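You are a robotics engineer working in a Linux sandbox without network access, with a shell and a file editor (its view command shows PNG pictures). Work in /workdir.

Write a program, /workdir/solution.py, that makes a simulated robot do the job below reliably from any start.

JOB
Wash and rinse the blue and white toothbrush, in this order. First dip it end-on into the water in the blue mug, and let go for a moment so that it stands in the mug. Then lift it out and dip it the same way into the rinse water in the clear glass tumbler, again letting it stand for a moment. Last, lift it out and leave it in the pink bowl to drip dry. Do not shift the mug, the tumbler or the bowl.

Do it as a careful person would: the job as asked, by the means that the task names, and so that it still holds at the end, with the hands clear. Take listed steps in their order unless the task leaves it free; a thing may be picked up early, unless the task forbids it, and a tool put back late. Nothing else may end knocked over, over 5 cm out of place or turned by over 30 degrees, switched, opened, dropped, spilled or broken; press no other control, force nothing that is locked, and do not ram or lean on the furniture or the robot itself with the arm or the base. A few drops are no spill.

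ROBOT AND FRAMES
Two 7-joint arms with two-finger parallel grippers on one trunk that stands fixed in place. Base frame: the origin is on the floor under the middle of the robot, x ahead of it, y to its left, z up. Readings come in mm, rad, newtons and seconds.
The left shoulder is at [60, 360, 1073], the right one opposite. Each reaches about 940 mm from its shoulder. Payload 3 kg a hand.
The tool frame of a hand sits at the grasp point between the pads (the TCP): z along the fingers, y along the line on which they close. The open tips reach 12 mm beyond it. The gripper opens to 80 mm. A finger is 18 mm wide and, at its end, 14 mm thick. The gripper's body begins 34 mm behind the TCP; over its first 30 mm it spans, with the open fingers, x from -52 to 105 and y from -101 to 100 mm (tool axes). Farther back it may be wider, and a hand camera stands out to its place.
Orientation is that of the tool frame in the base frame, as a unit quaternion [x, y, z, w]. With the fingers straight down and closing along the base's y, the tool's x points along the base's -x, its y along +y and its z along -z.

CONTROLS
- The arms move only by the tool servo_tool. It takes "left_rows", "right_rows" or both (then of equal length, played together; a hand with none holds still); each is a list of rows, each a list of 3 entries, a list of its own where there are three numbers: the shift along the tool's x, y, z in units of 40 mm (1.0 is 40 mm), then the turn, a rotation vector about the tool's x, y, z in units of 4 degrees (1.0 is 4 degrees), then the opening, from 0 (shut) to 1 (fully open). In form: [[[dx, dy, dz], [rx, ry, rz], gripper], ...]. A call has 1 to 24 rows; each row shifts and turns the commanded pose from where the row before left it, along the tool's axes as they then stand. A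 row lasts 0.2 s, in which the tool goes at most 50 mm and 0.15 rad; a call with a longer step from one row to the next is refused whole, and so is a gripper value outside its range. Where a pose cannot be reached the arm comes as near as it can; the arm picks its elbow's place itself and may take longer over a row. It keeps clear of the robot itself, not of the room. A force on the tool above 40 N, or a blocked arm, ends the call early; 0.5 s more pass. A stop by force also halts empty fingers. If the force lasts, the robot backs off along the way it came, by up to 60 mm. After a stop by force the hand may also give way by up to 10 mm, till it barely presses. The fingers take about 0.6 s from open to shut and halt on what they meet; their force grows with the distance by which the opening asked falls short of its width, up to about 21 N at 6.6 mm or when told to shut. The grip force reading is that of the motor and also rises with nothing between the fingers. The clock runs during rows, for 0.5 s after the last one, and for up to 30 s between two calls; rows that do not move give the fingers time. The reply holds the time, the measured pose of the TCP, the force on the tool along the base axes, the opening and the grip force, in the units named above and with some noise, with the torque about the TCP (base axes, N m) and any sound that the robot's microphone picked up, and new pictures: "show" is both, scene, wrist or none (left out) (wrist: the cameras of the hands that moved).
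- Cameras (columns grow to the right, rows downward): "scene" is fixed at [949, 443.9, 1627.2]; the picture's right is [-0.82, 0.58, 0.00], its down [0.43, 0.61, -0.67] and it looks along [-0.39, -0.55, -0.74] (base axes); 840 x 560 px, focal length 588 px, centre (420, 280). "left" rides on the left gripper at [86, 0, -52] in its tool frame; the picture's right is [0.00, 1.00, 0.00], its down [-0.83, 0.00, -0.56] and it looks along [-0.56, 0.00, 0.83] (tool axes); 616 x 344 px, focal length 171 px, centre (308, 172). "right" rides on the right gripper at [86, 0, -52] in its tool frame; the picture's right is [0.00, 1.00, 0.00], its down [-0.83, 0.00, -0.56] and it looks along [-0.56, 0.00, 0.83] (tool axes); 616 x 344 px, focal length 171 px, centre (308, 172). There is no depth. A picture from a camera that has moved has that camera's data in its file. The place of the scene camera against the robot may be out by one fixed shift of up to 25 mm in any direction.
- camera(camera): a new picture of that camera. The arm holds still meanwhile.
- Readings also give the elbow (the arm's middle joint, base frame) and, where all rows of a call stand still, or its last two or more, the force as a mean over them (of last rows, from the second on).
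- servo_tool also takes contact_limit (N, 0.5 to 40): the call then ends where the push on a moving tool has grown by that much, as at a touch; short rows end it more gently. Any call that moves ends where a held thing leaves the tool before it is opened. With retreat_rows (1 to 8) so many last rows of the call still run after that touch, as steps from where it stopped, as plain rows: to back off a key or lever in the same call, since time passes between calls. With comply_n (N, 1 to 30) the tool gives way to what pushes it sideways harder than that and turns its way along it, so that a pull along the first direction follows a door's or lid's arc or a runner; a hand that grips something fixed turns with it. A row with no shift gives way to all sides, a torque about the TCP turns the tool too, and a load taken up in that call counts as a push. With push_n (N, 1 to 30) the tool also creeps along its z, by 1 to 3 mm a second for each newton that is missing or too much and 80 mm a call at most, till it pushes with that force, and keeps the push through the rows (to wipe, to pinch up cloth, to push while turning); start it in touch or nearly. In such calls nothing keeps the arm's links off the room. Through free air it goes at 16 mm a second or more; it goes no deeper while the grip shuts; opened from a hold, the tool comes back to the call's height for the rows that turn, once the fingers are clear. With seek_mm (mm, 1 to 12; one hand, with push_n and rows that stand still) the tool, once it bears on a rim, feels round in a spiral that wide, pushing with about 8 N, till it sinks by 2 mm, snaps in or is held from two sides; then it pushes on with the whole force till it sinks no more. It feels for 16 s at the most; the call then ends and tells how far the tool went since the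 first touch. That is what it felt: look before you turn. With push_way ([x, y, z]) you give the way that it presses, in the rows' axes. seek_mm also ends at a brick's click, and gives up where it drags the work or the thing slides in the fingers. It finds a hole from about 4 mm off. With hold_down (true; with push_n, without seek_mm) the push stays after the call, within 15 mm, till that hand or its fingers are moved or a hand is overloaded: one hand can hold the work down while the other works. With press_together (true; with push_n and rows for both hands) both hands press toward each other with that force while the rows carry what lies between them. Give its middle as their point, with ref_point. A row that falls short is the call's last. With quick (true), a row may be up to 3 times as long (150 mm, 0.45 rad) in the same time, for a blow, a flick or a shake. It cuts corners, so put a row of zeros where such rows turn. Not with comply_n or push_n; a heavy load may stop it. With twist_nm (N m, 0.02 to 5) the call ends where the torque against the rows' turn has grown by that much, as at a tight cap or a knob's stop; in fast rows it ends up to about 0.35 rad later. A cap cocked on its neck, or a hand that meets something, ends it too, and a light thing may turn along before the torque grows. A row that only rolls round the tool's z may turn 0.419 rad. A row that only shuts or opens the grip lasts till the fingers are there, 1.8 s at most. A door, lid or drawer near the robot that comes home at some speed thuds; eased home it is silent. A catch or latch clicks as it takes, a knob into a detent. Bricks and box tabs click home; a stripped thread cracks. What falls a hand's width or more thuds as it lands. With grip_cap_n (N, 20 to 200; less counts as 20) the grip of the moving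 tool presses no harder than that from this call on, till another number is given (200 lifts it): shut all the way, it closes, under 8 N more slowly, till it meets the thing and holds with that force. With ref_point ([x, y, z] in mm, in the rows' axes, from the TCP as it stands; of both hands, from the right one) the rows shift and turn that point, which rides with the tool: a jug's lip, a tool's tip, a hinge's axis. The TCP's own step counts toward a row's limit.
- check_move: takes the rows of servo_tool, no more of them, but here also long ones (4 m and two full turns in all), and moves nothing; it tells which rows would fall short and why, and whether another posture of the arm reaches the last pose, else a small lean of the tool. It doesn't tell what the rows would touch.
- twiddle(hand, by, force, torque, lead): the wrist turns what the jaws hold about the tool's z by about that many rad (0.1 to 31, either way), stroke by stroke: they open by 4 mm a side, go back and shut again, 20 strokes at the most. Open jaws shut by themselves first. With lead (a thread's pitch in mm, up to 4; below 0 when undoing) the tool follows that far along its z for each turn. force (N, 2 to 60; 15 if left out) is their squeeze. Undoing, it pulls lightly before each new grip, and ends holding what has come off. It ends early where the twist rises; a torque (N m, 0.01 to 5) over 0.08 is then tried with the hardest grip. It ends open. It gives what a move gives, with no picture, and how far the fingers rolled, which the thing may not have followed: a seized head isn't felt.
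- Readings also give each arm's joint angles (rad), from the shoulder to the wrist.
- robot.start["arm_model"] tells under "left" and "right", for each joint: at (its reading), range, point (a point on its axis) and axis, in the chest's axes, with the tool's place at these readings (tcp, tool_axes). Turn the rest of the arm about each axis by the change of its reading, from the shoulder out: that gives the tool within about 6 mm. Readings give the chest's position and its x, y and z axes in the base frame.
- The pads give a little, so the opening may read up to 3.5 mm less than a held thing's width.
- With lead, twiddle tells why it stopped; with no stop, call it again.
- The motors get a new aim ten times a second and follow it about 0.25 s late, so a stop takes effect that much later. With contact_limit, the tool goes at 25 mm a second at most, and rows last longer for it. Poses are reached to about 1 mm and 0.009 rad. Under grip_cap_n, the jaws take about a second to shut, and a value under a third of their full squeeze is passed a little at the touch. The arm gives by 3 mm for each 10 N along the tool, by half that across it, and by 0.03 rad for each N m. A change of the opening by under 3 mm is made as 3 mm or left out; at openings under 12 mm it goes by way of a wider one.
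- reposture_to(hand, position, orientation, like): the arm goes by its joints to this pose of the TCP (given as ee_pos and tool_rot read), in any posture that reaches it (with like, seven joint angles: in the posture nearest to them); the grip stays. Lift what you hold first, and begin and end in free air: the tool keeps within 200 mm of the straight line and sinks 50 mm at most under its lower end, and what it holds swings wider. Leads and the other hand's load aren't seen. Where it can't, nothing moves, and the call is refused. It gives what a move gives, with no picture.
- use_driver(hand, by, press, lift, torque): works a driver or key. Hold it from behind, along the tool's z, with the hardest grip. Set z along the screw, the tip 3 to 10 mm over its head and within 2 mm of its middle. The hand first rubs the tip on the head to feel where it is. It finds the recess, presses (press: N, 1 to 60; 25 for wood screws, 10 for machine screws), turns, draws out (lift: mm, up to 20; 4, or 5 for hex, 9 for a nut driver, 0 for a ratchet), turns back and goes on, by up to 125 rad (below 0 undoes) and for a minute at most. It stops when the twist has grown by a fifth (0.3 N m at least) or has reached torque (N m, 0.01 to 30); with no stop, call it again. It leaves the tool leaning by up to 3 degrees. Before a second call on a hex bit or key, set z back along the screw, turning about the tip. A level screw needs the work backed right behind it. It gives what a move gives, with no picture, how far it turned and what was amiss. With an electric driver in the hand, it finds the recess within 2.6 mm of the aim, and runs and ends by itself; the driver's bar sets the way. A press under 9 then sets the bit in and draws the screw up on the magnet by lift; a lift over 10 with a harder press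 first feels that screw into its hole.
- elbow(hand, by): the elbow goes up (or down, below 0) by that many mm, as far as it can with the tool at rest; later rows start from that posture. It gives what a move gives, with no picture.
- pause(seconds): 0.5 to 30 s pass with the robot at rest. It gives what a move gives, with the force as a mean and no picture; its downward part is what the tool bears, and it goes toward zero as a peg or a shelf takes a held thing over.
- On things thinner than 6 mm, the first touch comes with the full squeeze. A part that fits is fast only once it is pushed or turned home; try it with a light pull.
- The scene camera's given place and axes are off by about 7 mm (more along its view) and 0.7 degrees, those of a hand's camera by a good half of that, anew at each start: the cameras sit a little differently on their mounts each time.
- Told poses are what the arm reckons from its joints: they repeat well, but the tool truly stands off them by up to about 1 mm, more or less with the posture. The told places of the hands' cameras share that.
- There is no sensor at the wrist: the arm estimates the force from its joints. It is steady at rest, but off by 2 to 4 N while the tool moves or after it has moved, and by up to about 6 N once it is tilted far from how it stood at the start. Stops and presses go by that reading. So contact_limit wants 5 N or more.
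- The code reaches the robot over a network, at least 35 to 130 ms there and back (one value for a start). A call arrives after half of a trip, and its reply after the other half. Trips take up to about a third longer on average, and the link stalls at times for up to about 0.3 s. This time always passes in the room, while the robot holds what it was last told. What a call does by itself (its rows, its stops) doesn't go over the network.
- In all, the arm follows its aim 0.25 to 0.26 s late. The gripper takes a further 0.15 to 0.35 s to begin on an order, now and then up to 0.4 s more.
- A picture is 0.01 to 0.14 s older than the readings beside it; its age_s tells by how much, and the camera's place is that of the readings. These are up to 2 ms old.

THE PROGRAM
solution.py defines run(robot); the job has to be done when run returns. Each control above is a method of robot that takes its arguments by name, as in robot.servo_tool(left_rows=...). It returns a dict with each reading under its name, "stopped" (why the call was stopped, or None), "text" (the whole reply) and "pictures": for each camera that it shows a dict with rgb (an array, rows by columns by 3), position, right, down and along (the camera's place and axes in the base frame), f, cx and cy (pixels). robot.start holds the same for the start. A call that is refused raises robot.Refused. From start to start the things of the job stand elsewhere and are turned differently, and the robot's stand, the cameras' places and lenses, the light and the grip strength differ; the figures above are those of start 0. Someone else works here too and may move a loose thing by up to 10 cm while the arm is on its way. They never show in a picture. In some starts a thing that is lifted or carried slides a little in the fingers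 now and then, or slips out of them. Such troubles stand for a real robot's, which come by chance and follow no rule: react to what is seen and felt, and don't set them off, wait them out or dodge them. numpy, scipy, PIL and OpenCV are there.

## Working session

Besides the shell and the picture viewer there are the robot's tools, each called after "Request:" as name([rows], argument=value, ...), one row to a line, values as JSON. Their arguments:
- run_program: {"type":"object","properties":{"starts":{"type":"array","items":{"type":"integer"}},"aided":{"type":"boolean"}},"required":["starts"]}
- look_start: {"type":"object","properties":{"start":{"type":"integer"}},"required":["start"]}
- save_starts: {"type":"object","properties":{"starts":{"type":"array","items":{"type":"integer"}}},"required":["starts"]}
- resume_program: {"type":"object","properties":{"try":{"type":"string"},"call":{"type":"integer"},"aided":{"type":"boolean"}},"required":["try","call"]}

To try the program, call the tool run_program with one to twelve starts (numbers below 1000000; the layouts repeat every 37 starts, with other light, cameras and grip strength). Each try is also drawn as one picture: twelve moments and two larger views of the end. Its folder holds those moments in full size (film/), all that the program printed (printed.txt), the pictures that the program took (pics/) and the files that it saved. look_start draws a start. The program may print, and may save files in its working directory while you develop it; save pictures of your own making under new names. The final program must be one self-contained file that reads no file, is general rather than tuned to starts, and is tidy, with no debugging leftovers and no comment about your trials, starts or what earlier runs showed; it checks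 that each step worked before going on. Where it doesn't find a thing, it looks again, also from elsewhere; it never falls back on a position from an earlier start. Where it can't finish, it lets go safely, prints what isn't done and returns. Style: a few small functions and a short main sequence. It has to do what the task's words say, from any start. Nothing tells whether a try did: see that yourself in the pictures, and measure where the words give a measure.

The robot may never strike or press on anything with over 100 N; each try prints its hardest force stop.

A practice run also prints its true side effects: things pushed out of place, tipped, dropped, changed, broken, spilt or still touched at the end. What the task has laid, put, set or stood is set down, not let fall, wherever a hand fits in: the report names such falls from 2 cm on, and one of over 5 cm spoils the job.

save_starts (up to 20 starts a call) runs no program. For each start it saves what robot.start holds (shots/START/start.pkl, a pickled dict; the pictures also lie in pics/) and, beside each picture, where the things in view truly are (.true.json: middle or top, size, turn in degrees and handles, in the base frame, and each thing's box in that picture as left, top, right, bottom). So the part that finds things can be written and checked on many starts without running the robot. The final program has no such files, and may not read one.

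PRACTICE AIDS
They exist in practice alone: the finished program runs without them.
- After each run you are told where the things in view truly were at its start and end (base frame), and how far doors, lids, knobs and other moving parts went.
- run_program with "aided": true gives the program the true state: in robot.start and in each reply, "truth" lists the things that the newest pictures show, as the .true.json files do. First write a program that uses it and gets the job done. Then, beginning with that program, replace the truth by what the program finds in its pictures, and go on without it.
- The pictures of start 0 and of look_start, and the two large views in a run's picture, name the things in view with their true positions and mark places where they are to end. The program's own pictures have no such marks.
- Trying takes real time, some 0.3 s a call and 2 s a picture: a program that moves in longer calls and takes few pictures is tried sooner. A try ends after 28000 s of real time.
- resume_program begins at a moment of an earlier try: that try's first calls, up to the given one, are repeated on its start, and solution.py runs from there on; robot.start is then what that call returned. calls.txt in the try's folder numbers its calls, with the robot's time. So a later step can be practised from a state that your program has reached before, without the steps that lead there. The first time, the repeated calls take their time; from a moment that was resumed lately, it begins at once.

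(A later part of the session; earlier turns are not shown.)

```bash
cd /workdir; sed -n 481,975p solution.py
```

```text
def colour_cast(view, pos, rot):
    """The gains of a hand's camera in red, green and blue, by the open grey fingers."""
    fingers = grid([9], [-56, -52, -48, 48, 52, 56], np.arange(-26, -14)).reshape(-1, 3)
    tones = np.exp(view.colours(pos + fingers @ rot.T)) - 14
    return np.nanmedian(tones / tones[:, 1:2], 0)


def cloud(a, b):
    """The points that two views from side by side both show; matched strip by strip to spare memory."""
    if (b.place - a.place) @ a.axes[:, 0] < 0:
        a, b = b, a
    base, right = np.linalg.norm(b.place - a.place), unit(b.place - a.place)
    down, f, reach = unit(np.cross(a.axes[:, 2], right)), 1.5 * a.f, 144
    matcher = cv2.StereoSGBM_create(0, reach, 5, P1=600, P2=3600, disp12MaxDiff=1, uniquenessRatio=10,
                                    speckleWindowSize=150, speckleRange=1, mode=cv2.STEREO_SGBM_MODE_HH)
    points = []
    for rows in np.split(np.arange(-255, 225), 4):
        rays = np.cross(right, down) + grid(rows, np.arange(-450 - reach, 450)) @ [down, right] / f
        maps = [view.pixels(view.place + 1000 * rays).astype(np.float32) for view in (a, b)]
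        strips = [cv2.remap(view.rgb, where, None, cv2.INTER_LINEAR) for view, where in zip((a, b), maps)]
        parallax = matcher.compute(*strips) / 16
        seen = parallax > f * base / 750
        points.append(a.place + rays[seen] * (f * base / parallax[seen])[:, None])
    return np.vstack(points).astype(np.float32)


def relief(clouds):
    """The table's height, and over each cell the highest level on which three clouds agree."""
    levels = np.arange(600, 1110, 10.0)
    bins = [np.r_[middles - step / 2, middles[-1] + step / 2]
            for middles, step in ((CELLS[:, 0, 0], CELL), (CELLS[0, :, 1], CELL), (levels, 10))]
    votes = sum(ndimage.maximum_filter(np.uint8(np.histogramdd(points, bins)[0] > 0), (1, 1, 3)) for points in clouds)
    table, z = levels[votes.sum((0, 1)).argmax()], np.concatenate([points[:, 2] for points in clouds])
    for _ in range(3):
        table = float(np.median(z[abs(z - table) < 15]))
    return table, ndimage.grey_closing(((votes >= 3) * (levels - 10)).max(-1), 3)


# ---------------------------------------------------------------- planning

END_ON = Brush(np.array([2.0, 0.0, -24.0]), UP)  # the hold by the tail, in the tool frame
LEVEL_JAWS = np.array([-35, 0, 35, 145, 180, 215])  # rolls about the brush at which no finger is under it


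class Stance(NamedTuple):
    """A way for an arm to hold the brush at some place, reached straight from a hover place."""
    merit: float
    arm: Arm
    brush: Brush
    hold: Brush         # the brush in the tool frame
    pos: np.ndarray
    rot: np.ndarray
    back: np.ndarray    # from there to the hover place
    joints: np.ndarray  # at the hover place

    def times(self, factor):
        return self._replace(merit=self.merit * factor)


def best(options):
    return max(options, key=lambda option: option.merit)


class Space:
    """The room left over the table."""

    def __init__(self, table, heights):
        self.table = table
        top = ndimage.binary_fill_holes(ndimage.binary_closing(heights > table - 30, iterations=8))
        self.inland = CELL * ndimage.distance_transform_edt(top)
        heights = np.where(heights > table + 55, heights, ndimage.grey_opening(heights, 5))  # low specks are noise
        self.heights = np.where(heights > table + 25, heights, table)
        self.measure()

    def add(self, vessel):
        self.heights[np.linalg.norm(CELLS - vessel.rim[:2], axis=-1) < vessel.radius + 3] = vessel.rim[2]
        self.measure()

    def measure(self):
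        """Work out the distance to the nearest thing, for each cell and level."""
        levels = CELL * np.arange(75, dtype=np.float32)
        squares = np.full((*self.heights.shape, len(levels)), 300 ** 2, np.float32)
        for level in levels[levels < self.heights.max() - self.table]:
            free = np.uint8(self.heights <= self.table + level)
            aside = CELL * cv2.distanceTransform(free, cv2.DIST_L2, cv2.DIST_MASK_PRECISE)
            np.minimum(squares, aside[..., None] ** 2 + (levels - level) ** 2, out=squares)
        self.field = np.sqrt(squares)

    def gaps(self, balls):
        cell = (balls[..., :3] - [*CELLS[0, 0], self.table]) / CELL
        return ndimage.map_coordinates(self.field, np.moveaxis(cell, -1, 0), order=1, cval=300) - balls[..., 3]

    def gap(self, balls):
        """The least gap to the things and to the table top."""
        return np.minimum(self.gaps(balls), balls[..., 2] - balls[..., 3] - self.table + 5).min(-1)

    def hand_gap(self, pos, rot):
        """The same for a hand at many poses; its fingers may come closer."""
        fingers = self.gaps(placed(FINGER_BALLS, pos + 12 * UP, rot)).min(1)
        return np.minimum(self.gap(placed(HAND_BALLS, pos, rot)), fingers + 5)

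    def settled(self, brush):
        """A brush that is seen just over the table lies flat on it."""
        over = brush.at([0, LENGTH])[:, 2] - self.table - 4
        return Brush(brush.tail - over[0] * UP, unit(brush.way * [1, 1, 0])) if abs(over).max() < 9 else brush

    def sheltered(self, points):
        """From 0 beyond the table's edge to 1 well within it."""
        cell = (points[..., :2] - CELLS[0, 0]) / CELL
        return np.minimum(ndimage.map_coordinates(self.inland, np.moveaxis(cell, -1, 0), order=1) / 150, 1)


def side_hold(along, slant):
    """A hold across the lying brush with the fingertips just over the table; slant: degrees about the jaws' line."""
    turn = rotmat(np.radians(-slant) * Y)
    way, down = turn @ X, turn @ UP * np.sign(turn[0, 0])
    return Brush((12 * down[2] + 9 * abs(down[0]) - 3.2) * down - along * way, way)


def tool_pose(brush, hold, roll):
    """The tool pose that has this hold at the brush's place, rolled about it by so many degrees."""
    across = rotmat(np.radians(roll) * brush.way) @ unit(np.cross(brush.way, UP))
    jaws = unit(Y - hold.way[1] * hold.way)
    rot = np.column_stack([brush.way, across, np.cross(brush.way, across)]) @ [hold.way, jaws, np.cross(hold.way, jaws)]
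    return brush.tail - rot @ hold.tail, rot


def tail_room(hold):
    """The gap between a hand with this hold and another that takes the tail end-on, or less if little blue shows."""
    poses = [tool_pose(Brush(0 * X, X), *how) for how in ((hold, 0), (END_ON, 90), (END_ON, 270))]
    hands = placed(TOOL_BALLS, *map(np.array, zip(*poses)))
    return min(spacing(hands[1:], hands[0]).max(), -hold.tail @ hold.way - 47)


def stances(space, arm, wishes):
    """Rate (brush, hold, roll, back) wishes from 0 to 1 by room and ease; a number for back means along the tool."""
    pos, rot = map(np.array, zip(*(tool_pose(*wish[:3]) for wish in wishes)))
    back = np.array([wish[3] if np.ndim(wish[3]) else -wish[3] * r[:, 2] for wish, r in zip(wishes, rot)])
    merit, joints = np.zeros(len(pos)), np.zeros((len(pos), 7))
    gap = np.min([space.hand_gap(pos + part * back, rot) for part in np.linspace(0, 1, 5)], 0)
    fit = np.flatnonzero((gap > 6) & arm.may_reach(pos, rot) & arm.may_reach(pos + back, rot))
    for roll in (0.5, -2.2) if len(fit) else ():
        there, ease = arm.inverse(pos[fit], rot[fit], np.r_[arm.REST[:6], roll])
        above, ease_above = arm.inverse((pos + back)[fit], rot[fit], there)
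        room = np.min([gap[fit], space.gap(arm.forearm(there)) - 10, space.gap(arm.forearm(above)) - 10], 0)
        worth = np.clip((room - 6) / 30, 0, 1) ** 0.7 * np.clip(np.minimum(ease, ease_above) / 0.5, 0, 1) ** 0.5
        camera_up, twist = rot[fit, 2, 0], 0.07 * abs(above[:, 4]) + 0.03 * abs(above[:, 6] - arm.REST[6])
        worth *= 0.85 + 0.15 * camera_up - twist
        better = worth > merit[fit]
        merit[fit[better]], joints[fit[better]] = worth[better], above[better]
    return [Stance(m, arm, *wish[:2], *rest) for m, wish, *rest in zip(merit, wishes, pos, rot, back, joints)]


def round_the_compass(space, arm, vessel, how, hold, back):
    """The arm's best stance for each direction in which the brush may lean in the vessel."""
    brushes = [vessel.leaning(compass, how) for compass in ring(18)]
    options = stances(space, arm, [(brush, hold, roll, back(brush)) for brush in brushes for roll in LEVEL_JAWS])
    return [best(options[i:i + len(LEVEL_JAWS)]) for i in range(0, len(options), len(LEVEL_JAWS))]


def plan_puts(space, arms, vessels, hold=END_ON):
    """Each arm's best way to put the brush in the first vessel, such that it can be taken on to the others."""
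    vessel, onward = vessels[0], repeat(1)
    if vessels[1:]:
        then = plan_puts(space, arms, vessels[1:])
        picks = {arm: round_the_compass(space, arm, vessel, vessel.rest, END_ON, lambda _: 70) for arm in arms}
        onward = np.max([[pick.merit * then[arm].merit for pick in picks[arm]] for arm in arms], 0)
        onward = (onward + ndimage.minimum_filter(onward, 3, mode="wrap") + 0.01) / 2
    puts = {arm: round_the_compass(space, arm, vessel, vessel.put, hold, vessel.way_out) for arm in arms}
    return {arm: best(map(Stance.times, puts[arm], onward)) for arm in arms}


def plan_handover(space, giver, hold, taker):
    """The best pair of stances at which the giver offers the tail to the taker."""
    rolls = np.arange(0, 360, 45)
    ways = [rotmat(-taker.side * np.radians(turn) * UP) @ rotmat(np.radians(dip) * Y) @ X
            for turn, dip in product((45, 80), (15, 45))]
    brushes = [Brush(middle + space.table * UP - 95 * way, way)
               for middle in grid([560, 680], [-90, 90], [220, 300]).reshape(-1, 3) for way in ways]
    offers = stances(space, giver, [(brush, hold, roll, 70) for brush in brushes for roll in rolls])
    takes = stances(space, taker, [(brush, END_ON, roll + turn, 80)
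                                   for turn, brush, roll in product((90, 270), brushes, rolls)])
    pairs = [(offers[0].times(0), takes[0])]
    for offer, take in zip(2 * offers, takes):
        if offer.merit * take.merit:
            hands = [placed(TOOL_BALLS, s.pos[None], s.rot[None])[0] for s in (offer, take)]
            limbs = [s.arm.forearm(s.joints[None])[0] for s in (offer, take)]
            limb_gap = min(spacing(limbs[0], hands[1]), spacing(hands[0], limbs[1]), spacing(*limbs))
            gap = min(spacing(*hands), limb_gap - 50)
            over_table = 0.3 + 0.7 * space.sheltered(offer.brush.balls).mean()
            pairs.append((offer.times(take.merit * np.clip((gap - 3) / 20, 0, 1) * over_table), take))
    return max(pairs, key=lambda pair: pair[0].merit)


def plan_pick(space, arms, brush, puts):
    """The best way to pick the brush up: end-on by an arm that goes on with it, else across it.

    Where room is short the jaws come down askew and swivel the brush as they shut, or take it anywhere to move it."""
    wishes, factors = [], []
    for along, slant in product((10, *range(25, 170, 20), 180), (-18, 0, 22, 45, 162, 180, 202, 225)):
        hold = side_hold(along, slant)
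        worth = np.interp(tail_room(hold), [10, 11, 25], [0.15, 0.35, 0.5])
        for skew in (0, -20, 20, -38, 38):
            ways = rotmat(np.outer(np.radians([skew / 2, skew]), UP)) @ brush.way
            swivel = [Brush(brush.at(along) - along * way, way) for way in ways]
            if not skew or min(space.gaps(place.balls).min() for place in swivel) > 0:
                wishes.append((swivel[-1], hold, 180 * (slant > 90), 100 * UP))
                strain = abs(skew) / 100 + abs(along - 85) / 200 + abs((slant + 90) % 180 - 90) / 300
                factors.append(worth * max(1 - strain, 0.2))
    options = []
    for arm, other in (arms, arms[::-1]):
        end_on = stances(space, arm, [(brush, END_ON, roll, 70) for roll in LEVEL_JAWS])
        options += [pick.times(puts[arm].merit) for pick in end_on]
        options += map(Stance.times, stances(space, arm, wishes), (puts[other].merit + 0.05) * np.array(factors))
    return best(options)._replace(brush=brush)


def plan_relay(space, arm):
    """The best way to lay the held brush down where there is room to pick it up anew: flat, or else tip first."""
    middles = grid(np.arange(500, 760, 30), np.arange(-240, 300, 30), [space.table + 5]).reshape(-1, 3)
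    flat = [Brush(middle - 95 * way, way) for middle in middles for way in ring(8)]
    balls = np.array([brush.balls for brush in flat])
    hands = placed(HAND_BALLS, *map(np.array, zip(*(tool_pose(brush, side_hold(85, 0), 0) for brush in flat))))
    room = space.gaps(np.hstack([balls, hands])).min(1).clip(0, 60) * space.sheltered(balls).min(1).clip(0, 0.4)
    wishes, factors = [], []
    for i, dip, roll in product(room.argsort()[-80:], (0, 0.3, 0.6), (0, 180)):
        way = unit(flat[i].way - dip * UP)
        wishes.append((Brush(flat[i].at(LENGTH) - LENGTH * way, way), arm.held, roll, 100 * UP))
        factors.append(room[i] * 0.01 ** dip)
    return best(map(Stance.times, stances(space, arm, wishes), factors))


def route(space, arm, goal, others):
    """Closely spaced postures from here to the goal: the best of many bowed ways that keep clear of all else."""
    bows = RANDOM.normal([0, -0.15, 0, 0, 0, 0.1, 0], [0.3, 0.3, 0.01, 0.4, 0.1, 0.4, 0.1], (150, 7))
    bows *= np.linspace(0, 1.3, len(bows))[:, None]

    def ways(bows, count):
        part = np.linspace(0, 1, count)[:, None]
        return arm.joints + part * (goal - arm.joints) + np.sin(np.pi * part) ** 0.8 * bows[:, None]

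    joints = ways(bows, 40)
    balls = arm.balls(joints.reshape(-1, 7))
    gap = np.minimum(space.gap(balls), spacing(balls[:, ::2], others[::2]) - 10).reshape(len(bows), -1)
    ease = np.minimum(np.minimum(joints - arm.low, arm.high - joints).min(-1), joints[..., 3] - 0.5)
    cost = np.linalg.norm(bows, axis=1) + 30 * (np.clip(1 - gap / 45, 0, None) ** 2).mean(1)
    if arm.held:  # keep the brush low over the table, in case it slips
        cost += (balls[:, -5, 2] / 400 - 2 * space.sheltered(balls[:, -5])).reshape(len(bows), -1).mean(1)
    cost[(gap.min(1) < min(gap[0, 0] - 3, gap[0, -1] - 3, 15)) | (ease.min(1) < min(ease[0, 0] - 0.01, 0.08))] = np.inf
    if np.isinf(cost.min()):
        raise Trouble("there is no clear way for the arm")
    return ways(bows[[cost.argmin()]], 1000)[0]


# ---------------------------------------------------------------- the job

class Job:
    def __init__(self, robot):
        self.robot = robot
        self.arms = [Arm(robot, "left"), Arm(robot, "right")]
        self.vessels = vessels_in_order()
        self.space = None
        self.brush = None    # where it was last seen
        self.left_in = None  # the vessel in which it has been let go

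    def other(self, arm):
        return self.arms[arm is self.arms[0]]

    def holder(self):
        return next((arm for arm in self.arms if arm.held), None)

    def travel(self, arm, joints, end):
        other = self.other(arm)
        others = other.balls(other.joints[None])[0]
        if self.brush and not self.holder():
            others = np.vstack([others, self.brush.balls])
        pos, rot = arm.forward(route(self.space, arm, joints, others))[:2]
        part = np.linspace(0, 1, len(pos))[:, None]
        arm.opening = 0 if arm.held else AJAR
        stop = arm.servo(arm.rows(pos + (1 - part) * (arm.pos - pos[0]) + part * (end - pos[-1]), rot, 36))
        if stop or np.linalg.norm(arm.pos - end) > 15:
            raise Trouble(f"the {arm.name} arm has not arrived ({stop})")

    def hover(self, stance):
        if stance.merit <= 0:
            raise Trouble("the place is out of reach or too cramped")
        self.travel(stance.arm, stance.joints, stance.pos + stance.back)

    def park(self, arm):
        place = np.array([400, 400 * arm.side, 1260])
        if np.linalg.norm(arm.pos - place) > 20:
            self.travel(arm, arm.inverse(place[None], FINGERS_DOWN[None], np.r_[arm.REST[:6], 0])[0][0], place)

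    def room(self, arm, pos, rot):
        """The gap that the hand at this pose leaves to the things and to the other hand."""
        other = self.other(arm)
        hand, other_hand = placed(TOOL_BALLS, np.array([pos, other.pos]), np.array([rot, other.rot]))
        return min(self.space.gap(hand[:len(HAND_BALLS)]), spacing(hand, other_hand))

    def allows(self, stance, pos, rot):
        """Will this pose do in place of the planned one?"""
        near = np.linalg.norm(pos - stance.pos) < 25 and np.linalg.norm(rotvec(rot.T @ stance.rot)) < 0.25
        return near and self.room(stance.arm, pos, rot) > 2

    def survey(self):
        """Look the table over with empty hands, each time from other places."""
        self.withdraw()
        self.brush = None
        rows = scan(self.robot, self.arms, RANDOM.uniform([-30, -30, 0], 30) * bool(self.space))
        views = [view for row in rows for view in row]
        self.space = Space(*relief([cloud(*pair) for row in rows for pair in zip(row, row[1:])]))
        for i, vessel in enumerate(self.vessels):
            vessel.rim = find_vessel(views, vessel, self.vessels[:i], self.space.table)
            self.space.add(vessel)
        try:
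            self.brush = self.space.settled(search_brush(views, self.space.heights, self.vessels, sure=0.42))
        except Trouble:
            self.brush = search_propped(views, self.space.table)

    def glance(self):
        """Look for a lost brush from where the hands are."""
        reply = self.robot.pause(seconds=1.5)
        for arm in self.arms:
            arm.read(reply)
        if not self.holder():
            views = [arm.look() for arm in self.arms]
            self.brush = self.space.settled(search_brush(views, self.space.heights, self.vessels, sure=0.55))

    def sidestep(self, arm):
        """Move the hand aside, where there is room, so that its next view gives depth."""
        rooms = {y: self.room(arm, arm.pos + y * arm.rot[:, 1], arm.rot) for y in (-45, 45, -25, 25)}
        shift = max(rooms, key=lambda y: min(rooms[y], 15) + abs(y) / 9)
        arm.move(arm.pos + shift * arm.rot[:, 1])

    def close_in(self, stance, guesses):
        """Bring the open fingers round the brush by sight; tells whether the plan still fits what they have seen."""
        arm = stance.arm
        views = [arm.look()]
        self.sidestep(arm)
        for left in (0.6, 0.07, 0):
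            views.append(arm.look())
            seen = fit_brush(views, guesses)
            if rate_brushes(views[-1:], seen.at(ANCHORS)[None]) < 0.3:
                raise Trouble("the brush has moved")
            self.brush = self.space.settled(seen)
            guesses = [self.brush]
            pos, rot = arm.aligned(self.brush, stance.brush.within(stance.pos, stance.rot))
            if not self.allows(stance, pos, rot):
                return False
            if left or stance.hold is END_ON:
                arm.creep(pos + left * stance.back, rot)
            else:
                arm.touch_down(pos, rot)
        return True

    def grasp(self, stance, guesses):
        """Take the brush, or else back off; tells whether it is held."""
        arm = stance.arm
        self.hover(stance)
        try:
            if self.close_in(stance, guesses):
                arm.grip(0)
                if not 4 < arm.width < 20:
                    raise Trouble("the fingers have missed the brush")
                arm.held = stance.hold
        finally:
            if not arm.held:
                arm.grip(AJAR)
                arm.back_off(stance)
        return bool(arm.held)

    def pick(self, vessels):
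        stance = plan_pick(self.space, self.arms, self.brush, plan_puts(self.space, self.arms, vessels))
        arm, inside = stance.arm, [vessel for vessel in self.vessels if vessel.contains(self.brush)]
        self.park(self.other(arm))
        if self.grasp(stance, [self.brush]):
            self.left_in = None
            arm.move(arm.pos + (inside[0].way_out(self.brush) if inside else 140 * UP), step=14)

    def hand_over(self, giver):
        offer, take = plan_handover(self.space, giver, giver.held, self.other(giver))
        self.park(take.arm)
        self.hover(offer)
        giver.move(offer.pos, offer.rot)
        if self.grasp(take, giver.slipped()):
            giver.grip(AJAR)
            giver.back_off(offer)
            self.park(giver)
        else:
            giver.held = self.brush.within(giver.pos, giver.rot)

    def lay_down(self, arm):
        stance = plan_relay(self.space, arm)
        self.park(self.other(arm))
        self.hover(stance)
        arm.creep(stance.pos, stance.rot)
        self.brush = arm.carried(arm.held)
        arm.grip(AJAR)
        arm.back_off(stance)

    def stays(self, vessel, view):
        """Is the vessel where it was? If not, note its new place."""
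        rim = find_rim([view], vessel, [other for other in self.vessels if other is not vessel], vessel.rim, 130)
        if np.linalg.norm(rim - vessel.rim) < 12:
            return True
        vessel.rim = rim
        self.space.add(vessel)
        return False

    def put(self, stance, vessel):
        """Stand the brush in the vessel and draw the hand away, unless the plan no longer fits what the hand sees."""
        arm = stance.arm
        self.park(self.other(arm))
        self.hover(stance)
        view = arm.look()
        arm.held = fit_brush([view], arm.slipped(), (arm.rot * [2.5, 1, 2.5]).T).within(arm.pos, arm.rot)
        pos, rot = arm.aligned(stance.brush, arm.held)
        if not (self.stays(vessel, view) and self.allows(stance, pos, rot)):
            return
        arm.move(pos + stance.back, rot)
        try:
            arm.creep(pos, rot)
            arm.grip(0.75)
            self.left_in, self.brush = vessel, stance.brush
            self.robot.pause(seconds=2)
        finally:
            arm.move(pos + stance.back)
        view = arm.look()
        self.sidestep(arm)
        self.brush = fit_brush([view, arm.look()], vessel.resting())

    def advance(self, vessels):
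        """Take the next step towards the first of these vessels."""
        arm = self.holder()
        if not arm:
            self.pick(vessels)
        elif tail_room(arm.held) > 6:
            self.hand_over(arm)
        elif arm.held.way[2] > 0.8 and (stance := plan_puts(self.space, self.arms, vessels, arm.held)[arm]).merit:
            self.put(stance, vessels[0])
        else:
            self.lay_down(arm)
            self.glance()

    def stand_in(self, vessels):
        """Get the brush to stand in the first of these vessels, looking anew after a mishap; tells whether it does."""
        mishaps = 0
        for _ in range(20):
            try:
                if self.brush and mishaps % 2:
                    self.glance()
                elif mishaps or not self.brush:
                    self.survey()
                if self.left_in is vessels[0] and vessels[0].contains(self.brush):
                    return True
                self.advance(vessels)
                mishaps = 0
            except (Trouble, self.robot.Refused) as trouble:
                print(f"On the way to the {vessels[0].name}: {trouble}.")
                mishaps += 1
                if mishaps > 5:
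                    break
        return False

    def withdraw(self):
        """Lay down what is still held and take the hands away."""
        if self.holder():
            self.lay_down(self.holder())
        for arm in sorted(self.arms, key=lambda arm: -arm.pos[2]) if self.space else ():
            self.park(arm)

    def finish(self):
        """Withdraw, trying again where something is in the way; tells whether the hands are empty and clear."""
        for _ in range(3):
            try:
                self.withdraw()
                return True
            except (Trouble, self.robot.Refused) as trouble:
                print(f"On taking the hands away: {trouble}.")
        return False


def run(robot):
    job = Job(robot)
    to_do = list(job.vessels)
    while to_do and job.stand_in(to_do):
        print(f"The brush stands in the {to_do.pop(0).name}.")
    if not job.finish():
        print("Not done: taking the hands away.")
    for vessel in to_do:
        print(f"Not done: putting the brush in the {vessel.name}.")
```

View /workdir/dev/ver020.jpg

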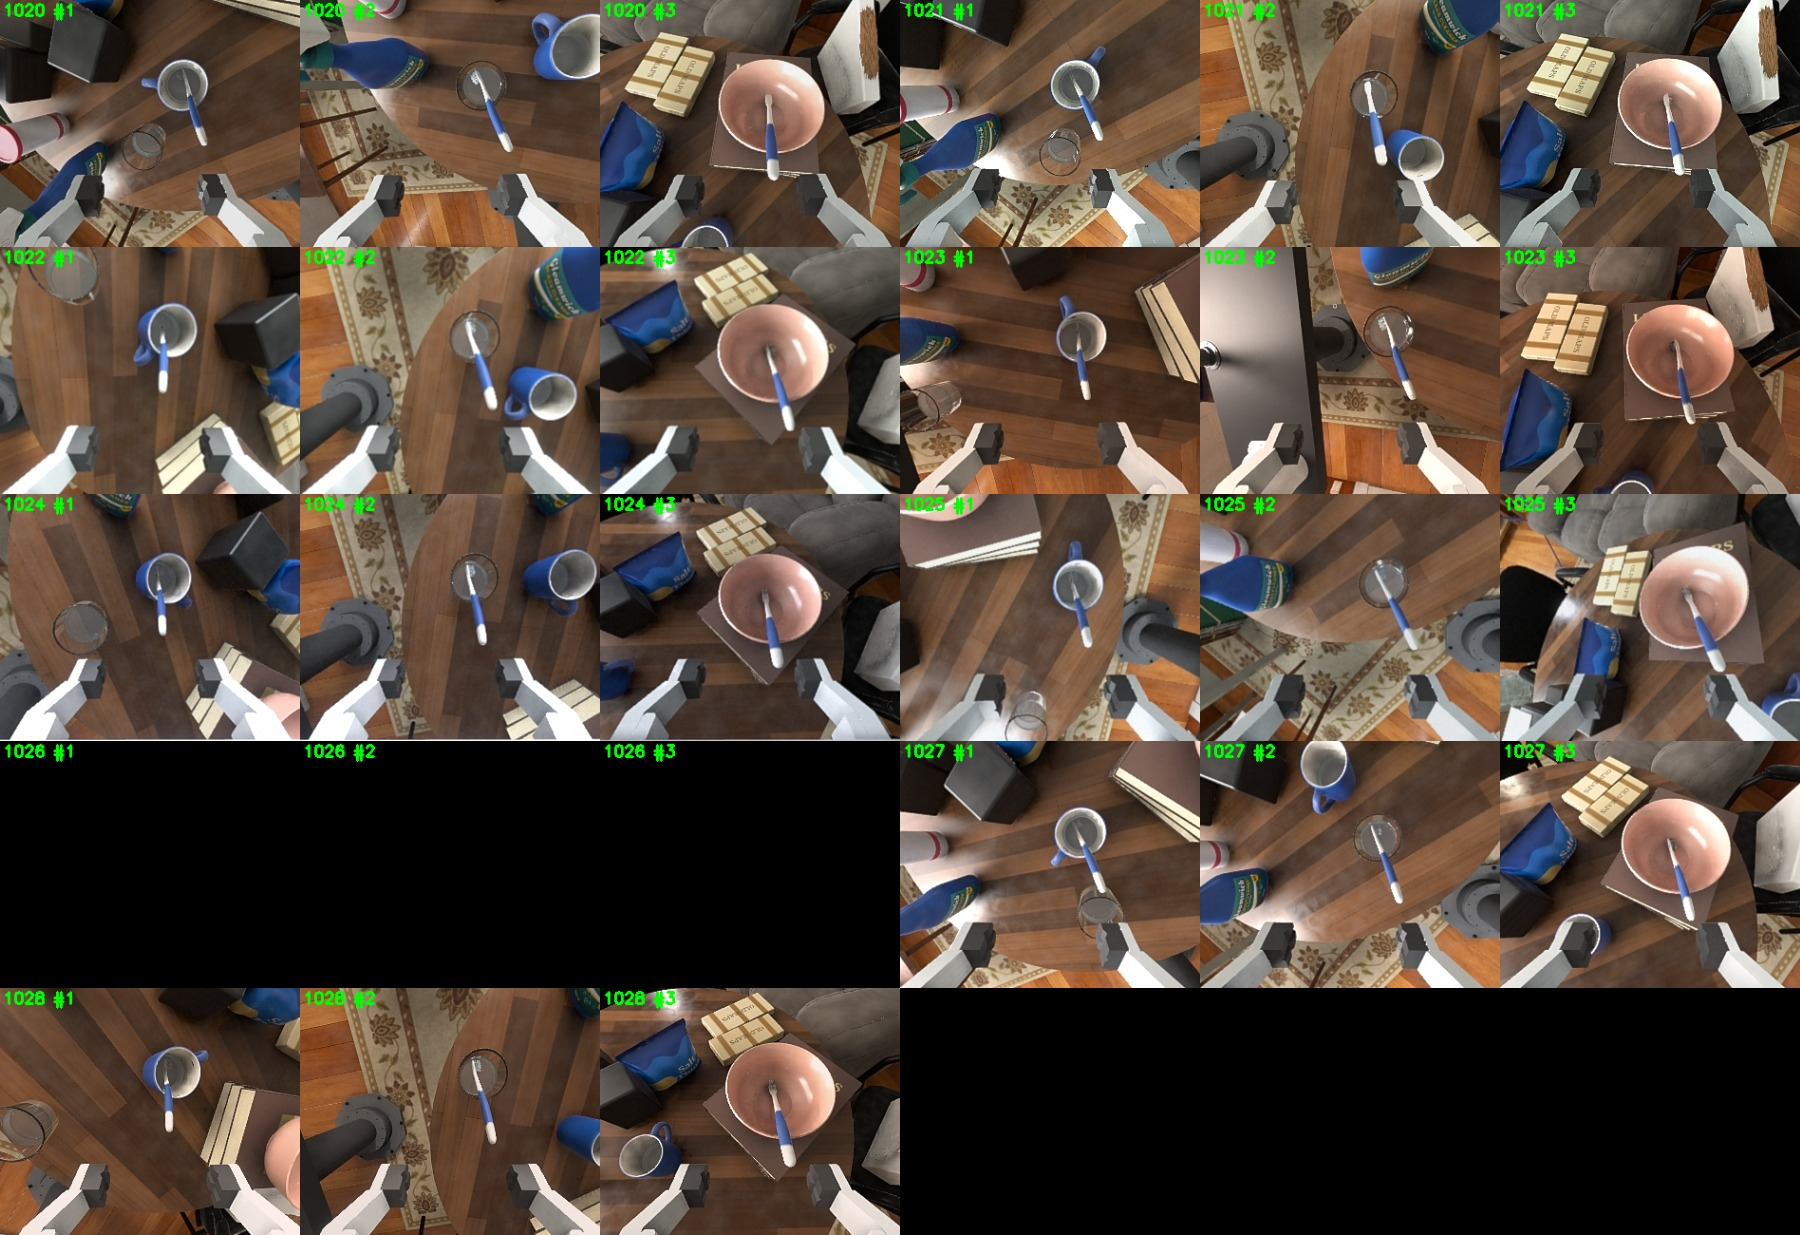

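```bash
cd /workdir/dev; cat z_dev.py lab.py t_show.py t_ver.py z_stress.py; ls ../runs | tail -15; cat ../runs/020_start1026/printed.txt; ls ../runs/020_start1026 ../runs/020_start1026/pics | head -150
```

```text
import pickle, time, traceback
from scipy.optimize import least_squares
def true_brush(t):
    h, c, yaw = np.array(t['handles'][0]), np.array(t['centre']), np.radians(t['yaw'])
    def fr(x): return Rotation.from_euler('ZYX', [x[2], x[0], x[1]]).as_matrix()
    def res(x):
        R = fr(x)
        return np.r_[(R @ [38, 0, 4] - (c - h)) / .5, (np.degrees(np.arccos(np.clip(R[2, 2], -1, 1))) - t['tilt']) / .4, (x[2] - yaw) / .006,
                     (184 * abs(R[2, 0]) + 6 + 11 * np.hypot(R[2, 1], R[2, 2]) ** 2 - np.diff(t['foot_top_z'])[0]) / 4]
    p0 = -np.arcsin(np.clip((c - h)[2] / 38.2, -1, 1))
    x = min((least_squares(res, [p0, r, yaw]) for r in (.1, 1.6, -1.6, 3)), key=lambda r: r.cost).x
    R = fr(x); p = (h + c - R @ [38, 0, 4]) / 2
    return Brush(p - 57 * R[:, 0], R[:, 0])
class DEV:
    T = {}; log = []; n = 0; lines = []
def say(*a):
    DEV.lines.append(' '.join(map(str, a)))
class Spy:
    def __init__(s, robot):
        s._r = robot; s.start = robot.start; s.Refused = robot.Refused; s.note(robot.start, 'start')
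    def note(s, r, name):
        for t in r.get('truth') or []:
            o = DEV.T.get(t['name'])
            if o and t['name'] not in ('toothbrush', 'book', 'map bundle') and np.linalg.norm(np.subtract(o['centre'], t['centre'])) > 1.9: print(DEV.n, 'MOVED', t['name'], o['centre'], t['centre'])
            DEV.T[t['name']] = t
        b = [t for t in r.get('truth') or [] if t['name'] == 'toothbrush']
        say(DEV.n, name, r.get('clock'), r.get('stopped'), *[(np.round(r[h + '_ee_pos']).tolist(), r[h + '_gripper_width']) for h in ('left', 'right') if h + '_ee_pos' in r],
            *[(t['handles'][0], t['yaw'], t['tilt'], t['foot_top_z']) for t in b])
        if r.get('stopped') and not ('as was asked' in r['stopped'] and '/pick' in DEV.stage): print(DEV.n, 'STOP', DEV.stage, r['stopped'][:80])
    def __getattr__(s, name):
        def call(**k):
            r = getattr(s._r, name)(**k); DEV.n += 1; s.note(r, name); return r
        return call
_vinit = View.__init__
def _init(self, picture, arm=None):
    _vinit(self, picture, arm)
    self.meta = dict(sum=int(picture['rgb'].sum()), place=self.place, axes=self.axes, f=self.f, centre=self.centre, n=DEV.n, T=dict(DEV.T),
                     arm=arm and dict(name=arm.name, pos=arm.pos, rot=arm.rot, width=arm.width, held=arm.held and tuple(arm.held), shift=arm.camera_shift))
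View.__init__ = _init
def plain(a):
    if isinstance(a, Brush): return ('brush', tuple(a))
    if isinstance(a, Vessel): return ('vessel', a.name, a.rim)
    if isinstance(a, View): return ('view', a.meta)
    if isinstance(a, list): return [plain(x) for x in a]
    return a
def true_rim(T, name):
    t = T[name]; rim = np.array([*t['centre'][:2], t['foot_top_z'][1]])
    if name == 'mug': rim[:2] -= 18.5 * np.array([np.cos(np.radians(t['yaw'])), np.sin(np.radians(t['yaw']))])
    return rim
def spy(name):
    f = globals()[name]
    def g(*a, **k):
        if DEV.depth: return f(*a, **k)
        e = dict(fn=name, args=[plain(x) for x in a], n=DEV.n, stage=DEV.stage, out=None, T=dict(DEV.T)); DEV.log.append(e); DEV.depth += 1
        try: out = f(*a, **k)
        finally: DEV.depth -= 1
        e['out'] = plain(out)
        if isinstance(out, Brush):
            err = []; sc = round(float(rate_brushes(a[0], out.at(ANCHORS)[None])[0]), 2)
            if 'toothbrush' in DEV.T:
                t = true_brush(DEV.T['toothbrush']); err = [(out.at(s) - t.at(s)).round() for s in (22, 100, 190)]
                if np.linalg.norm(err[0]) > 12 or np.linalg.norm(err[2]) > 25: print(DEV.n, 'ERR', DEV.stage, len(a[0]), sc, err[0], err[2])
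            say('   ', name, DEV.stage, len(a[0]), 'score', sc, out.tail.round(), out.way.round(2), 'err', *err)
        else:
            err = (out - true_rim(DEV.T, a[1].name)).round(1) if a[1].name in DEV.T else 0 * X
            say('   ', name, a[1].name, out.round(), 'err', err)
            if np.linalg.norm(err) > 7: print(DEV.n, 'ERR', name, a[1].name, err)
        return out
    globals()[name] = g
DEV.depth = 0; DEV.stage = ''
for _n in ('find_vessel', 'find_rim', 'search_brush', 'search_propped', 'fit_brush'): spy(_n)
def stage(name):
    f = getattr(Job, name)
    def g(self, *a):
        old = DEV.stage; DEV.stage = old + '/' + name
        if name != 'park': say('==', DEV.stage, *[(x.arm.name, round(float(x.merit), 2), x.pos.round(), x.hold.tail.round(), x.hold.way.round(2)) for x in a if isinstance(x, Stance) and name == 'hover'])
        if not old: DEV.seq.append(name[:4])
        try: return f(self, *a)
        except Trouble as t:
            say('!!', DEV.stage, t)
            if not old: DEV.seq[-1] += '!%d' % DEV.n
            raise
        finally: DEV.stage = old
    setattr(Job, name, g)
DEV.seq = []
for _n in ('survey', 'glance', 'grasp', 'pick', 'hand_over', 'lay_down', 'put', 'hover', 'park', 'withdraw'): stage(_n)
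_relief = relief
def relief(c):
    out = _relief(c); DEV.log.append(dict(fn='relief', out=out, n=DEV.n)); return out
_run = run
def run(robot):
    try: _run(Spy(robot))
    except Exception: print(traceback.format_exc()[-700:])
    print(*DEV.seq)
    pickle.dump(DEV.log, open('log.pkl', 'wb')); open('trace.txt', 'w').write('\n'.join(DEV.lines))
import pickle,sys,glob,os,time,json
import common
src=open('z_dev.py').read()
exec(''.join(open(f).read() for f in ('a_base.py','b_arm.py','c_things.py','c_see.py' if os.path.exists('c_see.py') else 'c_see0.py','d_plan.py'))+src[:src.index('class DEV')])
Brush.apart=lambda s,o: np.linalg.norm(s.at([0,LENGTH])-o.at([0,LENGTH]),axis=1).max()
vessels=vessels_in_order
def logs(run): return pickle.load(open(f'../runs/{run}/log.pkl','rb'))
_idx={}
def index(run):
    f=f'../runs/{run}/sums.pkl'
    if run not in _idx:
        if not os.path.exists(f): pickle.dump({int(cv2.imread(p).sum()):p for p in glob.glob(f'../runs/{run}/pics/*.png')},open(f,'wb'))
        _idx[run]=pickle.load(open(f,'rb'))
    return _idx[run]
class FakeArm: pass
_cast={}
def cast(run,h,shift):
    if (run,h) not in _cast:
        v=View(common.pic(f'../runs/{run}/pics/000_{h}.png'))
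        loc=np.array([[0,1,0],[-.829,0,-.559],[-.559,0,.829]]).T; rot=v.axes@np.linalg.inv(loc)
        _cast[run,h]=colour_cast(v,v.place-rot@([86,0,-52]+shift),rot)
    return _cast[run,h]
def mkview(run,m):
    p=index(run)[m['sum']]; a=None
    if m['arm']:
        a=FakeArm(); a.__dict__.update(m['arm']); a.camera_shift=a.shift; a.cast=cast(run,a.name,a.shift); a.held=a.held and Brush(*a.held)
    v=View(dict(rgb=cv2.imread(p)[...,::-1].copy(),f=m['f'],cx=m['centre'][0],cy=m['centre'][1],right=m['axes'][:,0],down=m['axes'][:,1],along=m['axes'][:,2],position=m['place']-(a.rot@a.shift if a else 0)),a)
    v.meta=m; v.path=p; return v
def unplain(run,a):
    if isinstance(a,list): return [unplain(run,x) for x in a]
    if isinstance(a,tuple) and isinstance(a[0],str):
        if a[0]=='view': return mkview(run,a[1])
        if a[0]=='brush': return Brush(*a[1])
        v=[v for v in vessels() if v.name==a[1]][0]; v.rim=a[2]; return v
    return a
def true_rim(T,name):
    t=T[name]; rim=np.array([*t['centre'][:2],t['foot_top_z'][1]])
    if name=='mug': rim[:2]-=18.5*np.array([np.cos(np.radians(t['yaw'])),np.sin(np.radians(t['yaw']))])
    return rim
def strip(v,b,k=3):
    s=np.arange(-15,205,1/k); t=np.arange(-16,16,1/k); c=b.at(s); side=unit(np.cross(b.way,c-v.place))
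    im=cv2.remap(v.rgb,v.pixels(c[None]+t[:,None,None]*side[None]).astype('f4'),None,cv2.INTER_CUBIC)
    for x in (0,24,95,150,190): im[:8,int((x+15)*k)]=(255,255,0); im[-8:,int((x+15)*k)]=(255,255,0)
    for y in (-7.5,0,7.5): im[int((y+16)*k),::12]=(255,0,0)
    return im

def scan_views(run):
    e=[e for e in logs(run) if e['fn']=='find_vessel'][0]
    return unplain(run,e['args'][0]),e['T']
def old_views(s):
    import data
    P=data.views(s); return [View(p) for p in P['left']+P['right']],common.truth(s%37)
from lab import *
ims=[]
for a in sys.argv[2:]:
    r,n,*i=a.split(':'); run=sys.argv[1]+'_start'+r
    e=[e for e in logs(run) if e['fn'] in('fit_brush','search_brush') and e['n']==int(n)][0]
    V=unplain(run,e['args'][0])[int(i[0]) if i else -1]; o=e['out'] and unplain(run,e['out']); im=V.rgb.copy()
    t=true_brush(e['T']['toothbrush']) if 'toothbrush' in e['T'] else None
    for b,col in((t,(0,255,0)),(o,(255,0,0))):
        if b:
            for p in V.pixels(b.at(np.array([0,24,95,190]))): cv2.circle(im,tuple(int(x) for x in p.clip(-999,999)),2,col,-1)
    cv2.putText(im,a+(' true %.2f'%rate_brushes([V],t.at(ANCHORS)[None])[0] if t else ''),(5,18),0,.6,(255,255,0),2); ims.append(im)
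common.sheet(ims,'z.jpg',3)
import sys,glob,json,cv2,numpy as np,common
ims=[]
for run in sorted(glob.glob(f'../runs/{sys.argv[1]}_start*')):
    calls=[l.split()[-1] for l in open(run+'/calls.txt') if l.strip()]
    P=sorted(p for p in glob.glob(run+'/pics/*.png') if '/000_' not in p)
    idx=[p.split('/')[-1][:3] for p in P]
    P=[p for p,i in zip(P,idx) if idx.count(i)==1]
    cams=[i for i,c in enumerate(calls) if c=='camera']
    assert len(cams)==len(P),(run,len(cams),len(P))
    got=[P[cams.index(i+4)] for i in range(len(calls)-4) if calls[i:i+5]==['pause','servo_tool','camera','servo_tool','camera']]
    print(run[8:],len(got),end='; ')
    for k,p in enumerate((got+[None]*3)[:3]):
        im=cv2.imread(p)[40:300,150:466,::-1].copy() if p else np.zeros((260,316,3),'u1')
        cv2.putText(im,run.split('start')[1]+' #%d'%(k+1),(3,16),0,.55,(0,255,0),2); ims.append(im)
common.sheet(ims,'z.jpg',6,0.95)


_spy_getattr = Spy.__getattr__
class ST: rng = None; drop_at = None; count = 0; resurvey = False; job = None
def _ga(s, name):
    call = _spy_getattr(s, name)
    if name != 'servo_tool': return call
    def g(**k):
        arm = ST.job and ST.job.holder()
        key = arm and arm.name + '_rows'
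        if arm and key in k and ST.drop_at is not None and DEV.stage.endswith('/hover') and 'grasp' not in DEV.stage:
            if DEV.seq.count('put') == ST.drop_at:
                ST.drop_at = None
                rows = k[key]; n = max(1, int(len(rows) * ST.rng.uniform(.15, .95)))
                call(**{key: rows[:n]})
                r = call(**{key: [[[0, 0, 0], [0, 0, 0], 0.35]] * 4})
                print(DEV.n, 'FORCED DROP', DEV.stage, np.round(r[arm.name + '_ee_pos']))
                return call(**{key: [[[0, 0, 0], [0, 0, 0], 0]] * 4})
        return call(**k)
    return g
Spy.__getattr__ = _ga
_stand_in = Job.stand_in
def stand_in(self, vessels):
    if ST.job is None:
        ST.job = self; ST.rng = np.random.default_rng(int(abs(self.arms[0].pos).sum() * 1000) + SALT)
        mode = ST.rng.integers(MODES)
        if mode == 4: ST.resurvey = True
        else: ST.drop_at = int(mode)
    ok = _stand_in(self, vessels)
    if ST.resurvey and ok: self.brush = None; ok = _stand_in(self, vessels)
    return ok
Job.stand_in = stand_in
SALT = 0; MODES = 5
019_start1014
019_start1015
019_start1016
019_start1017
019_start1018
019_start1019
020_start1020
020_start1021
020_start1022
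020_start1023
020_start1024
020_start1025
020_start1026
020_start1027
020_start1028
On the way to the mug: the brush has moved.
On the way to the mug: the brush has moved.
On the way to the mug: the brush is not to be seen.
On the way to the mug: the brush has moved.
On the way to the mug: the brush is not to be seen.
On the way to the mug: the brush has moved.
On the way to the mug: the brush is not to be seen.
Not done: putting the brush in the mug.
Not done: putting the brush in the tumbler.
Not done: putting the brush in the pink bowl.
../runs/020_start1026:
calls.txt
film
film.png
pics
printed.txt
solution.py

../runs/020_start1026/pics:
000_left.json
000_left.png
000_right.json
000_right.png
000_scene.json
000_scene.png
001_left.json
001_left.png
001_right.json
001_right.png
002_left.json
002_left.png
002_right.json
002_right.png
004_left.json
004_left.png
004_right.json
004_right.png
005_left.json
005_left.png
005_right.json
005_right.png
006_left.json
006_left.png
006_right.json
006_right.png
008_left.json
008_left.png
008_right.json
008_right.png
009_left.json
009_left.png
009_right.json
009_right.png
010_left.json
010_left.png
010_right.json
010_right.png
012_left.json
012_left.png
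012_right.json
012_right.png
013_left.json
013_left.png
013_right.json
013_right.png
014_left.json
014_left.png
014_right.json
014_right.png
016_left.json
016_left.png
016_right.json
016_right.png
020_right.json
020_right.png
023_right.json
023_right.png
025_right.json
025_right.png
030_left.json
030_left.png
031_right.json
031_right.png
034_right.json
034_right.png
036_right.json
036_right.png
039_right.json
039_right.png
044_right.json
044_right.png
046_right.json
046_right.png
049_right.json
049_right.png
051_right.json
051_right.png
056_left.json
056_left.png
057_right.json
057_right.png
060_left.json
060_left.png
060_right.json
060_right.png
061_left.json
061_left.png
061_right.json
061_right.png
062_left.json
062_left.png
062_right.json
062_right.png
064_left.json
064_left.png
064_right.json
064_right.png
065_left.json
065_left.png
065_right.json
065_right.png
066_left.json
066_left.png
066_right.json
066_right.png
067_left.json
067_left.png
067_right.json
067_right.png
069_left.json
069_left.png
069_right.json
069_right.png
070_left.json
070_left.png
070_right.json
070_right.png
071_left.json
071_left.png
071_right.json
071_right.png
072_left.json
072_left.png
072_right.json
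072_right.png
074_left.json
074_left.png
074_right.json
074_right.png
078_right.json
078_right.png
080_right.json
080_right.png
083_right.json
083_right.png
087_left.json
087_left.png
088_right.json
088_right.png
091_left.json
```

```bash
cd /workdir/dev; cat mc.py mc2.py common.py; cut -c1-200 ../runs/020_start1026/calls.txt | head -120
```

```text
from lab import *
import warnings; warnings.simplefilter('ignore')
class R: pass
def setup(run):
    s=int(run.split('start')[1]); r=R(); r.start=common.load(s%37); arms=[Arm(r,n) for n in('left','right')]
    L=logs(run); sp=Space(*[e for e in L if e['fn']=='relief'][0]['out']); V=vessels()
    for v,e in zip(V,[e for e in L if e['fn']=='find_vessel']): v.rim=e['out']; sp.add(v)
    return s,arms,V,sp
def free(W,b):
    P=b.at(np.linspace(0,190,20))[:,:2]
    for n,(x,y,yaw,a,c,top) in W.items():
        if n in('brush','bowl'): continue
        d=P-[x,y]
        if yaw is None: m=np.hypot(*d.T)<a/2+6
        else:
            t=np.radians(yaw); m=(abs(d@[np.cos(t),np.sin(t)])<a/2+6)&(abs(d@[-np.sin(t),np.cos(t)])<c/2+6)
        if m.any(): return False
    return True
def samples(s,sp,V,n):
    W=common.world(s); rng=np.random.default_rng(s); x,y,yaw=W['brush'][:3]; out=[]
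    def mk(x,y,yaw): w=np.array([np.cos(np.radians(yaw)),np.sin(np.radians(yaw)),0]); return Brush(np.array([x,y,sp.table+4])-95*w,w)
    out.append(('start',mk(x,y,yaw)))
    for kind in('moved','dropped'):
        k=0
        while k<n:
            if kind=='moved': d=unit(rng.normal(size=2))*rng.uniform(50,100); b=mk(x+d[0],y+d[1],yaw+rng.uniform(-20,20))
            else:
                i=rng.integers(3); a=[np.array([600,0]),V[0].rim[:2],V[1].rim[:2]][i]; p=a+rng.uniform()*(V[i].rim[:2]-a)+rng.normal(size=2)*70; b=mk(*p,rng.uniform(0,360))
            if free(W,b) and sp.sheltered(b.at(np.array([50,95,130]))).min()>0.08: out.append((kind,b)); k+=1
    return out
if __name__=='__main__':
    tot={}
    for run in sys.argv[1:]:
        s,arms,V,sp=setup(run); t=time.time(); puts=plan_puts(sp,arms,V); o={}
        for kind,b in samples(s,sp,V,12):
            p=plan_pick(sp,arms,b,puts); c='0' if p.merit<=0 else 'H' if tail_room(p.hold)>6 else 'm'
            o[kind]=o.get(kind,'')+c; tot[kind]=tot.get(kind,'')+c
        print(s,o,[round(p.merit,2) for p in puts.values()],round(time.time()-t),flush=True)
    print({k:round(v.count('0')/len(v),2) for k,v in tot.items()})
import mc, lab
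from mc import *
def cover(sp,arms,b,alongs,slants,skews,margin=5):
    W=[]
    for along,slant,skew in product(alongs,slants,skews):
        def sw(k): way=rotmat(np.radians(k)*UP)@b.way; return Brush(b.at(along)-along*way,way)
        if not skew or min(sp.gaps(sw(skew*f).balls).min() for f in(.5,1))>margin: W.append((sw(skew),side_hold(along,slant),180*(slant>90),100*UP))
    return max(s.merit for a in arms for s in stances(sp,a,W))>0
S0=(-18,0,22,45,180,202,225); S1=S0+(162,)
tot={}
for run in sys.argv[1:]:
    s,arms,V,sp0=setup(run); L=logs(run); t,H=[e for e in L if e['fn']=='relief'][0]['out']
    sp=Space(t,np.where(H>t+55,H,ndimage.grey_opening(H,5)))
    for v in V: sp.add(v)
    for kind,b in samples(s,sp0,V,20):
        r=[cover(sp0,arms,b,range(25,150,20),S0,(0,20,-20,38,-38))]
        for args in ((range(25,150,20),S0,(0,20,-20,38,-38)),(range(5,190,20),S1,(0,20,-20,38,-38)),(range(5,190,20),S1,(0,20,-20,38,-38),-3),(range(5,190,20),S1,(0,20,-20,38,-38,55,-55),-3),(range(5,190,20),S1,(0,20,-20,38,-38,55,-55,70,-70),-3),(range(5,190,20),S1,(0,20,-20,38,-38,55,-55,70,-70,90,-90),-99)):
            r.append(r[-1] or cover(sp,arms,b,*args))
        tot.setdefault(kind,[]).append(r)
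print({k:(len(v),(1-np.mean(v,0)).round(2)) for k,v in tot.items()})
import pickle, json, numpy as np, cv2
def load(s):
    return pickle.load(open(f'/workdir/shots/{s}/start.pkl','rb'))
def truth(s):
    T={}
    for c in ('left','right','scene'):
        for t in json.load(open(f'/workdir/shots/{s}/pics/000_{c}.true.json'))['things']:
            T[t['name']]=t
    return T
def pic(path):
    d=json.load(open(path[:-4]+'.json'))
    d={k:(np.array(v) if isinstance(v,list) else v) for k,v in d.items()}
    d['rgb']=cv2.imread(path)[...,::-1].copy(); return d
def sheet(paths,out,cols=3,k=1.0):
    ims=[]
    for p in paths:
        im=(cv2.imread(p) if isinstance(p,str) else np.ascontiguousarray(p[...,::-1]))
        if k!=1: im=cv2.resize(im,None,fx=k,fy=k,interpolation=cv2.INTER_CUBIC if k>1 else cv2.INTER_AREA)
        if isinstance(p,str): cv2.putText(im,p.split('/')[-1][:-4],(5,18),0,0.6,(0,255,255),2)
        ims.append(im)
    H=max(i.shape[0] for i in ims); W=max(i.shape[1] for i in ims)
    ims=[np.pad(i,((0,H-i.shape[0]),(0,W-i.shape[1]),(0,0))) for i in ims]
    while len(ims)%cols: ims.append(np.zeros_like(ims[0]))
    cv2.imwrite(out,np.vstack([np.hstack(ims[i:i+cols]) for i in range(0,len(ims),cols)]),[cv2.IMWRITE_JPEG_QUALITY,92])
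import glob
def survey_pics(s,run='005'):
    out={}
    for h in('left','right'):
        out[h]=[pic(f) for f in sorted(glob.glob(f'/workdir/runs/{run}_start{s}/pics/*_{h}.png'))[1:10]]
    return out
def world(s):
    """true boxes: name -> (x,y,yaw,size,foot,top)"""
    T=truth(s%37); b=T['pink bowl']['centre']; out={}
    A={'book1':(850,-262,114,270,200,861),'book2':(850,-266,111,270,200,824),'book3':(850,-270,108,270,200,787),'tin':(995,75,105,100,90,865),'spray':(870,315,-70,111,58,1020),
       'bag':(1050,-45,112,140,104,895),'wipes':(1015,315,110,80,80,896),'scale':(1143,236,112,112,125,888),'meter':(1150,145,110,50,80,825)}
    for n,(x,y,yaw,a,c,top) in A.items():
        if b[0]>900: x,y,yaw=700-y,x-700,yaw+90
        else: y+=b[1]+230
        out[n]=(x,y,yaw,a,c,top)
    m=T['mug']; y=np.radians(m['yaw']); u=np.array([np.cos(y),np.sin(y)]); c=np.array(m['centre'][:2])-18.5*u
    out['mug']=(*c,None,79,79,845); out['handle']=(*(c+58*u),m['yaw'],38,14,835)
    out['tumbler']=(*T['tumbler']['centre'][:2],None,80,80,842); out['bowl']=(*b[:2],None,170,170,937)
    t=T['toothbrush']; out['brush']=(*t['centre'][:2],t['yaw'],190,15,760)
    return out
1 5.0 s servo_tool
2 6.6 s servo_tool
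3 8.3 s servo_tool
4 10.6 s servo_tool
5 12.5 s servo_tool
6 14.2 s servo_tool
7 16.4 s servo_tool
8 18.2 s servo_tool
9 19.9 s servo_tool
10 22.0 s servo_tool
11 23.6 s servo_tool
12 25.3 s servo_tool
13 58.7 s servo_tool
14 62.8 s servo_tool
15 62.9 s camera
16 64.8 s servo_tool
17 64.9 s camera
18 68.8 s servo_tool
19 68.9 s camera
20 71.2 s servo_tool
21 72.8 s servo_tool
22 74.9 s pause
23 75.0 s camera
24 75.2 s camera
25 81.4 s servo_tool
26 81.5 s camera
27 83.4 s servo_tool
28 83.5 s camera
29 87.3 s servo_tool
30 87.4 s camera
31 89.7 s servo_tool
32 91.3 s servo_tool
33 95.7 s servo_tool
34 95.8 s camera
35 97.7 s servo_tool
36 97.8 s camera
37 101.9 s servo_tool
38 102.0 s camera
39 106.0 s servo_tool
40 106.1 s camera
41 109.1 s servo_tool
42 111.3 s servo_tool
43 113.5 s pause
44 113.6 s camera
45 113.7 s camera
46 120.2 s servo_tool
47 123.2 s servo_tool
48 124.9 s servo_tool
49 126.5 s servo_tool
50 128.6 s servo_tool
51 130.5 s servo_tool
52 132.2 s servo_tool
53 134.4 s servo_tool
54 136.1 s servo_tool
55 137.8 s servo_tool
56 139.9 s servo_tool
57 141.8 s servo_tool
58 143.4 s servo_tool
59 176.7 s servo_tool
60 181.8 s servo_tool
61 181.9 s camera
62 183.7 s servo_tool
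63 183.8 s camera
64 187.8 s servo_tool
65 187.9 s camera
66 190.1 s servo_tool
67 191.7 s servo_tool
68 193.8 s pause
69 193.9 s camera
70 194.0 s camera
71 200.6 s servo_tool
72 203.4 s servo_tool
73 205.1 s servo_tool
74 206.8 s servo_tool
75 209.1 s servo_tool
76 210.8 s servo_tool
77 212.4 s servo_tool
78 214.7 s servo_tool
79 216.4 s servo_tool
80 218.1 s servo_tool
81 220.1 s servo_tool
82 221.8 s servo_tool
83 223.4 s servo_tool
84 256.9 s servo_tool
85 262.0 s servo_tool
86 262.1 s camera
87 263.9 s servo_tool
88 264.0 s camera
89 268.1 s servo_tool
90 268.3 s camera
91 270.4 s servo_tool
92 272.2 s servo_tool
93 274.3 s pause
94 274.4 s camera
95 274.6 s camera
96 282.0 s servo_tool
```

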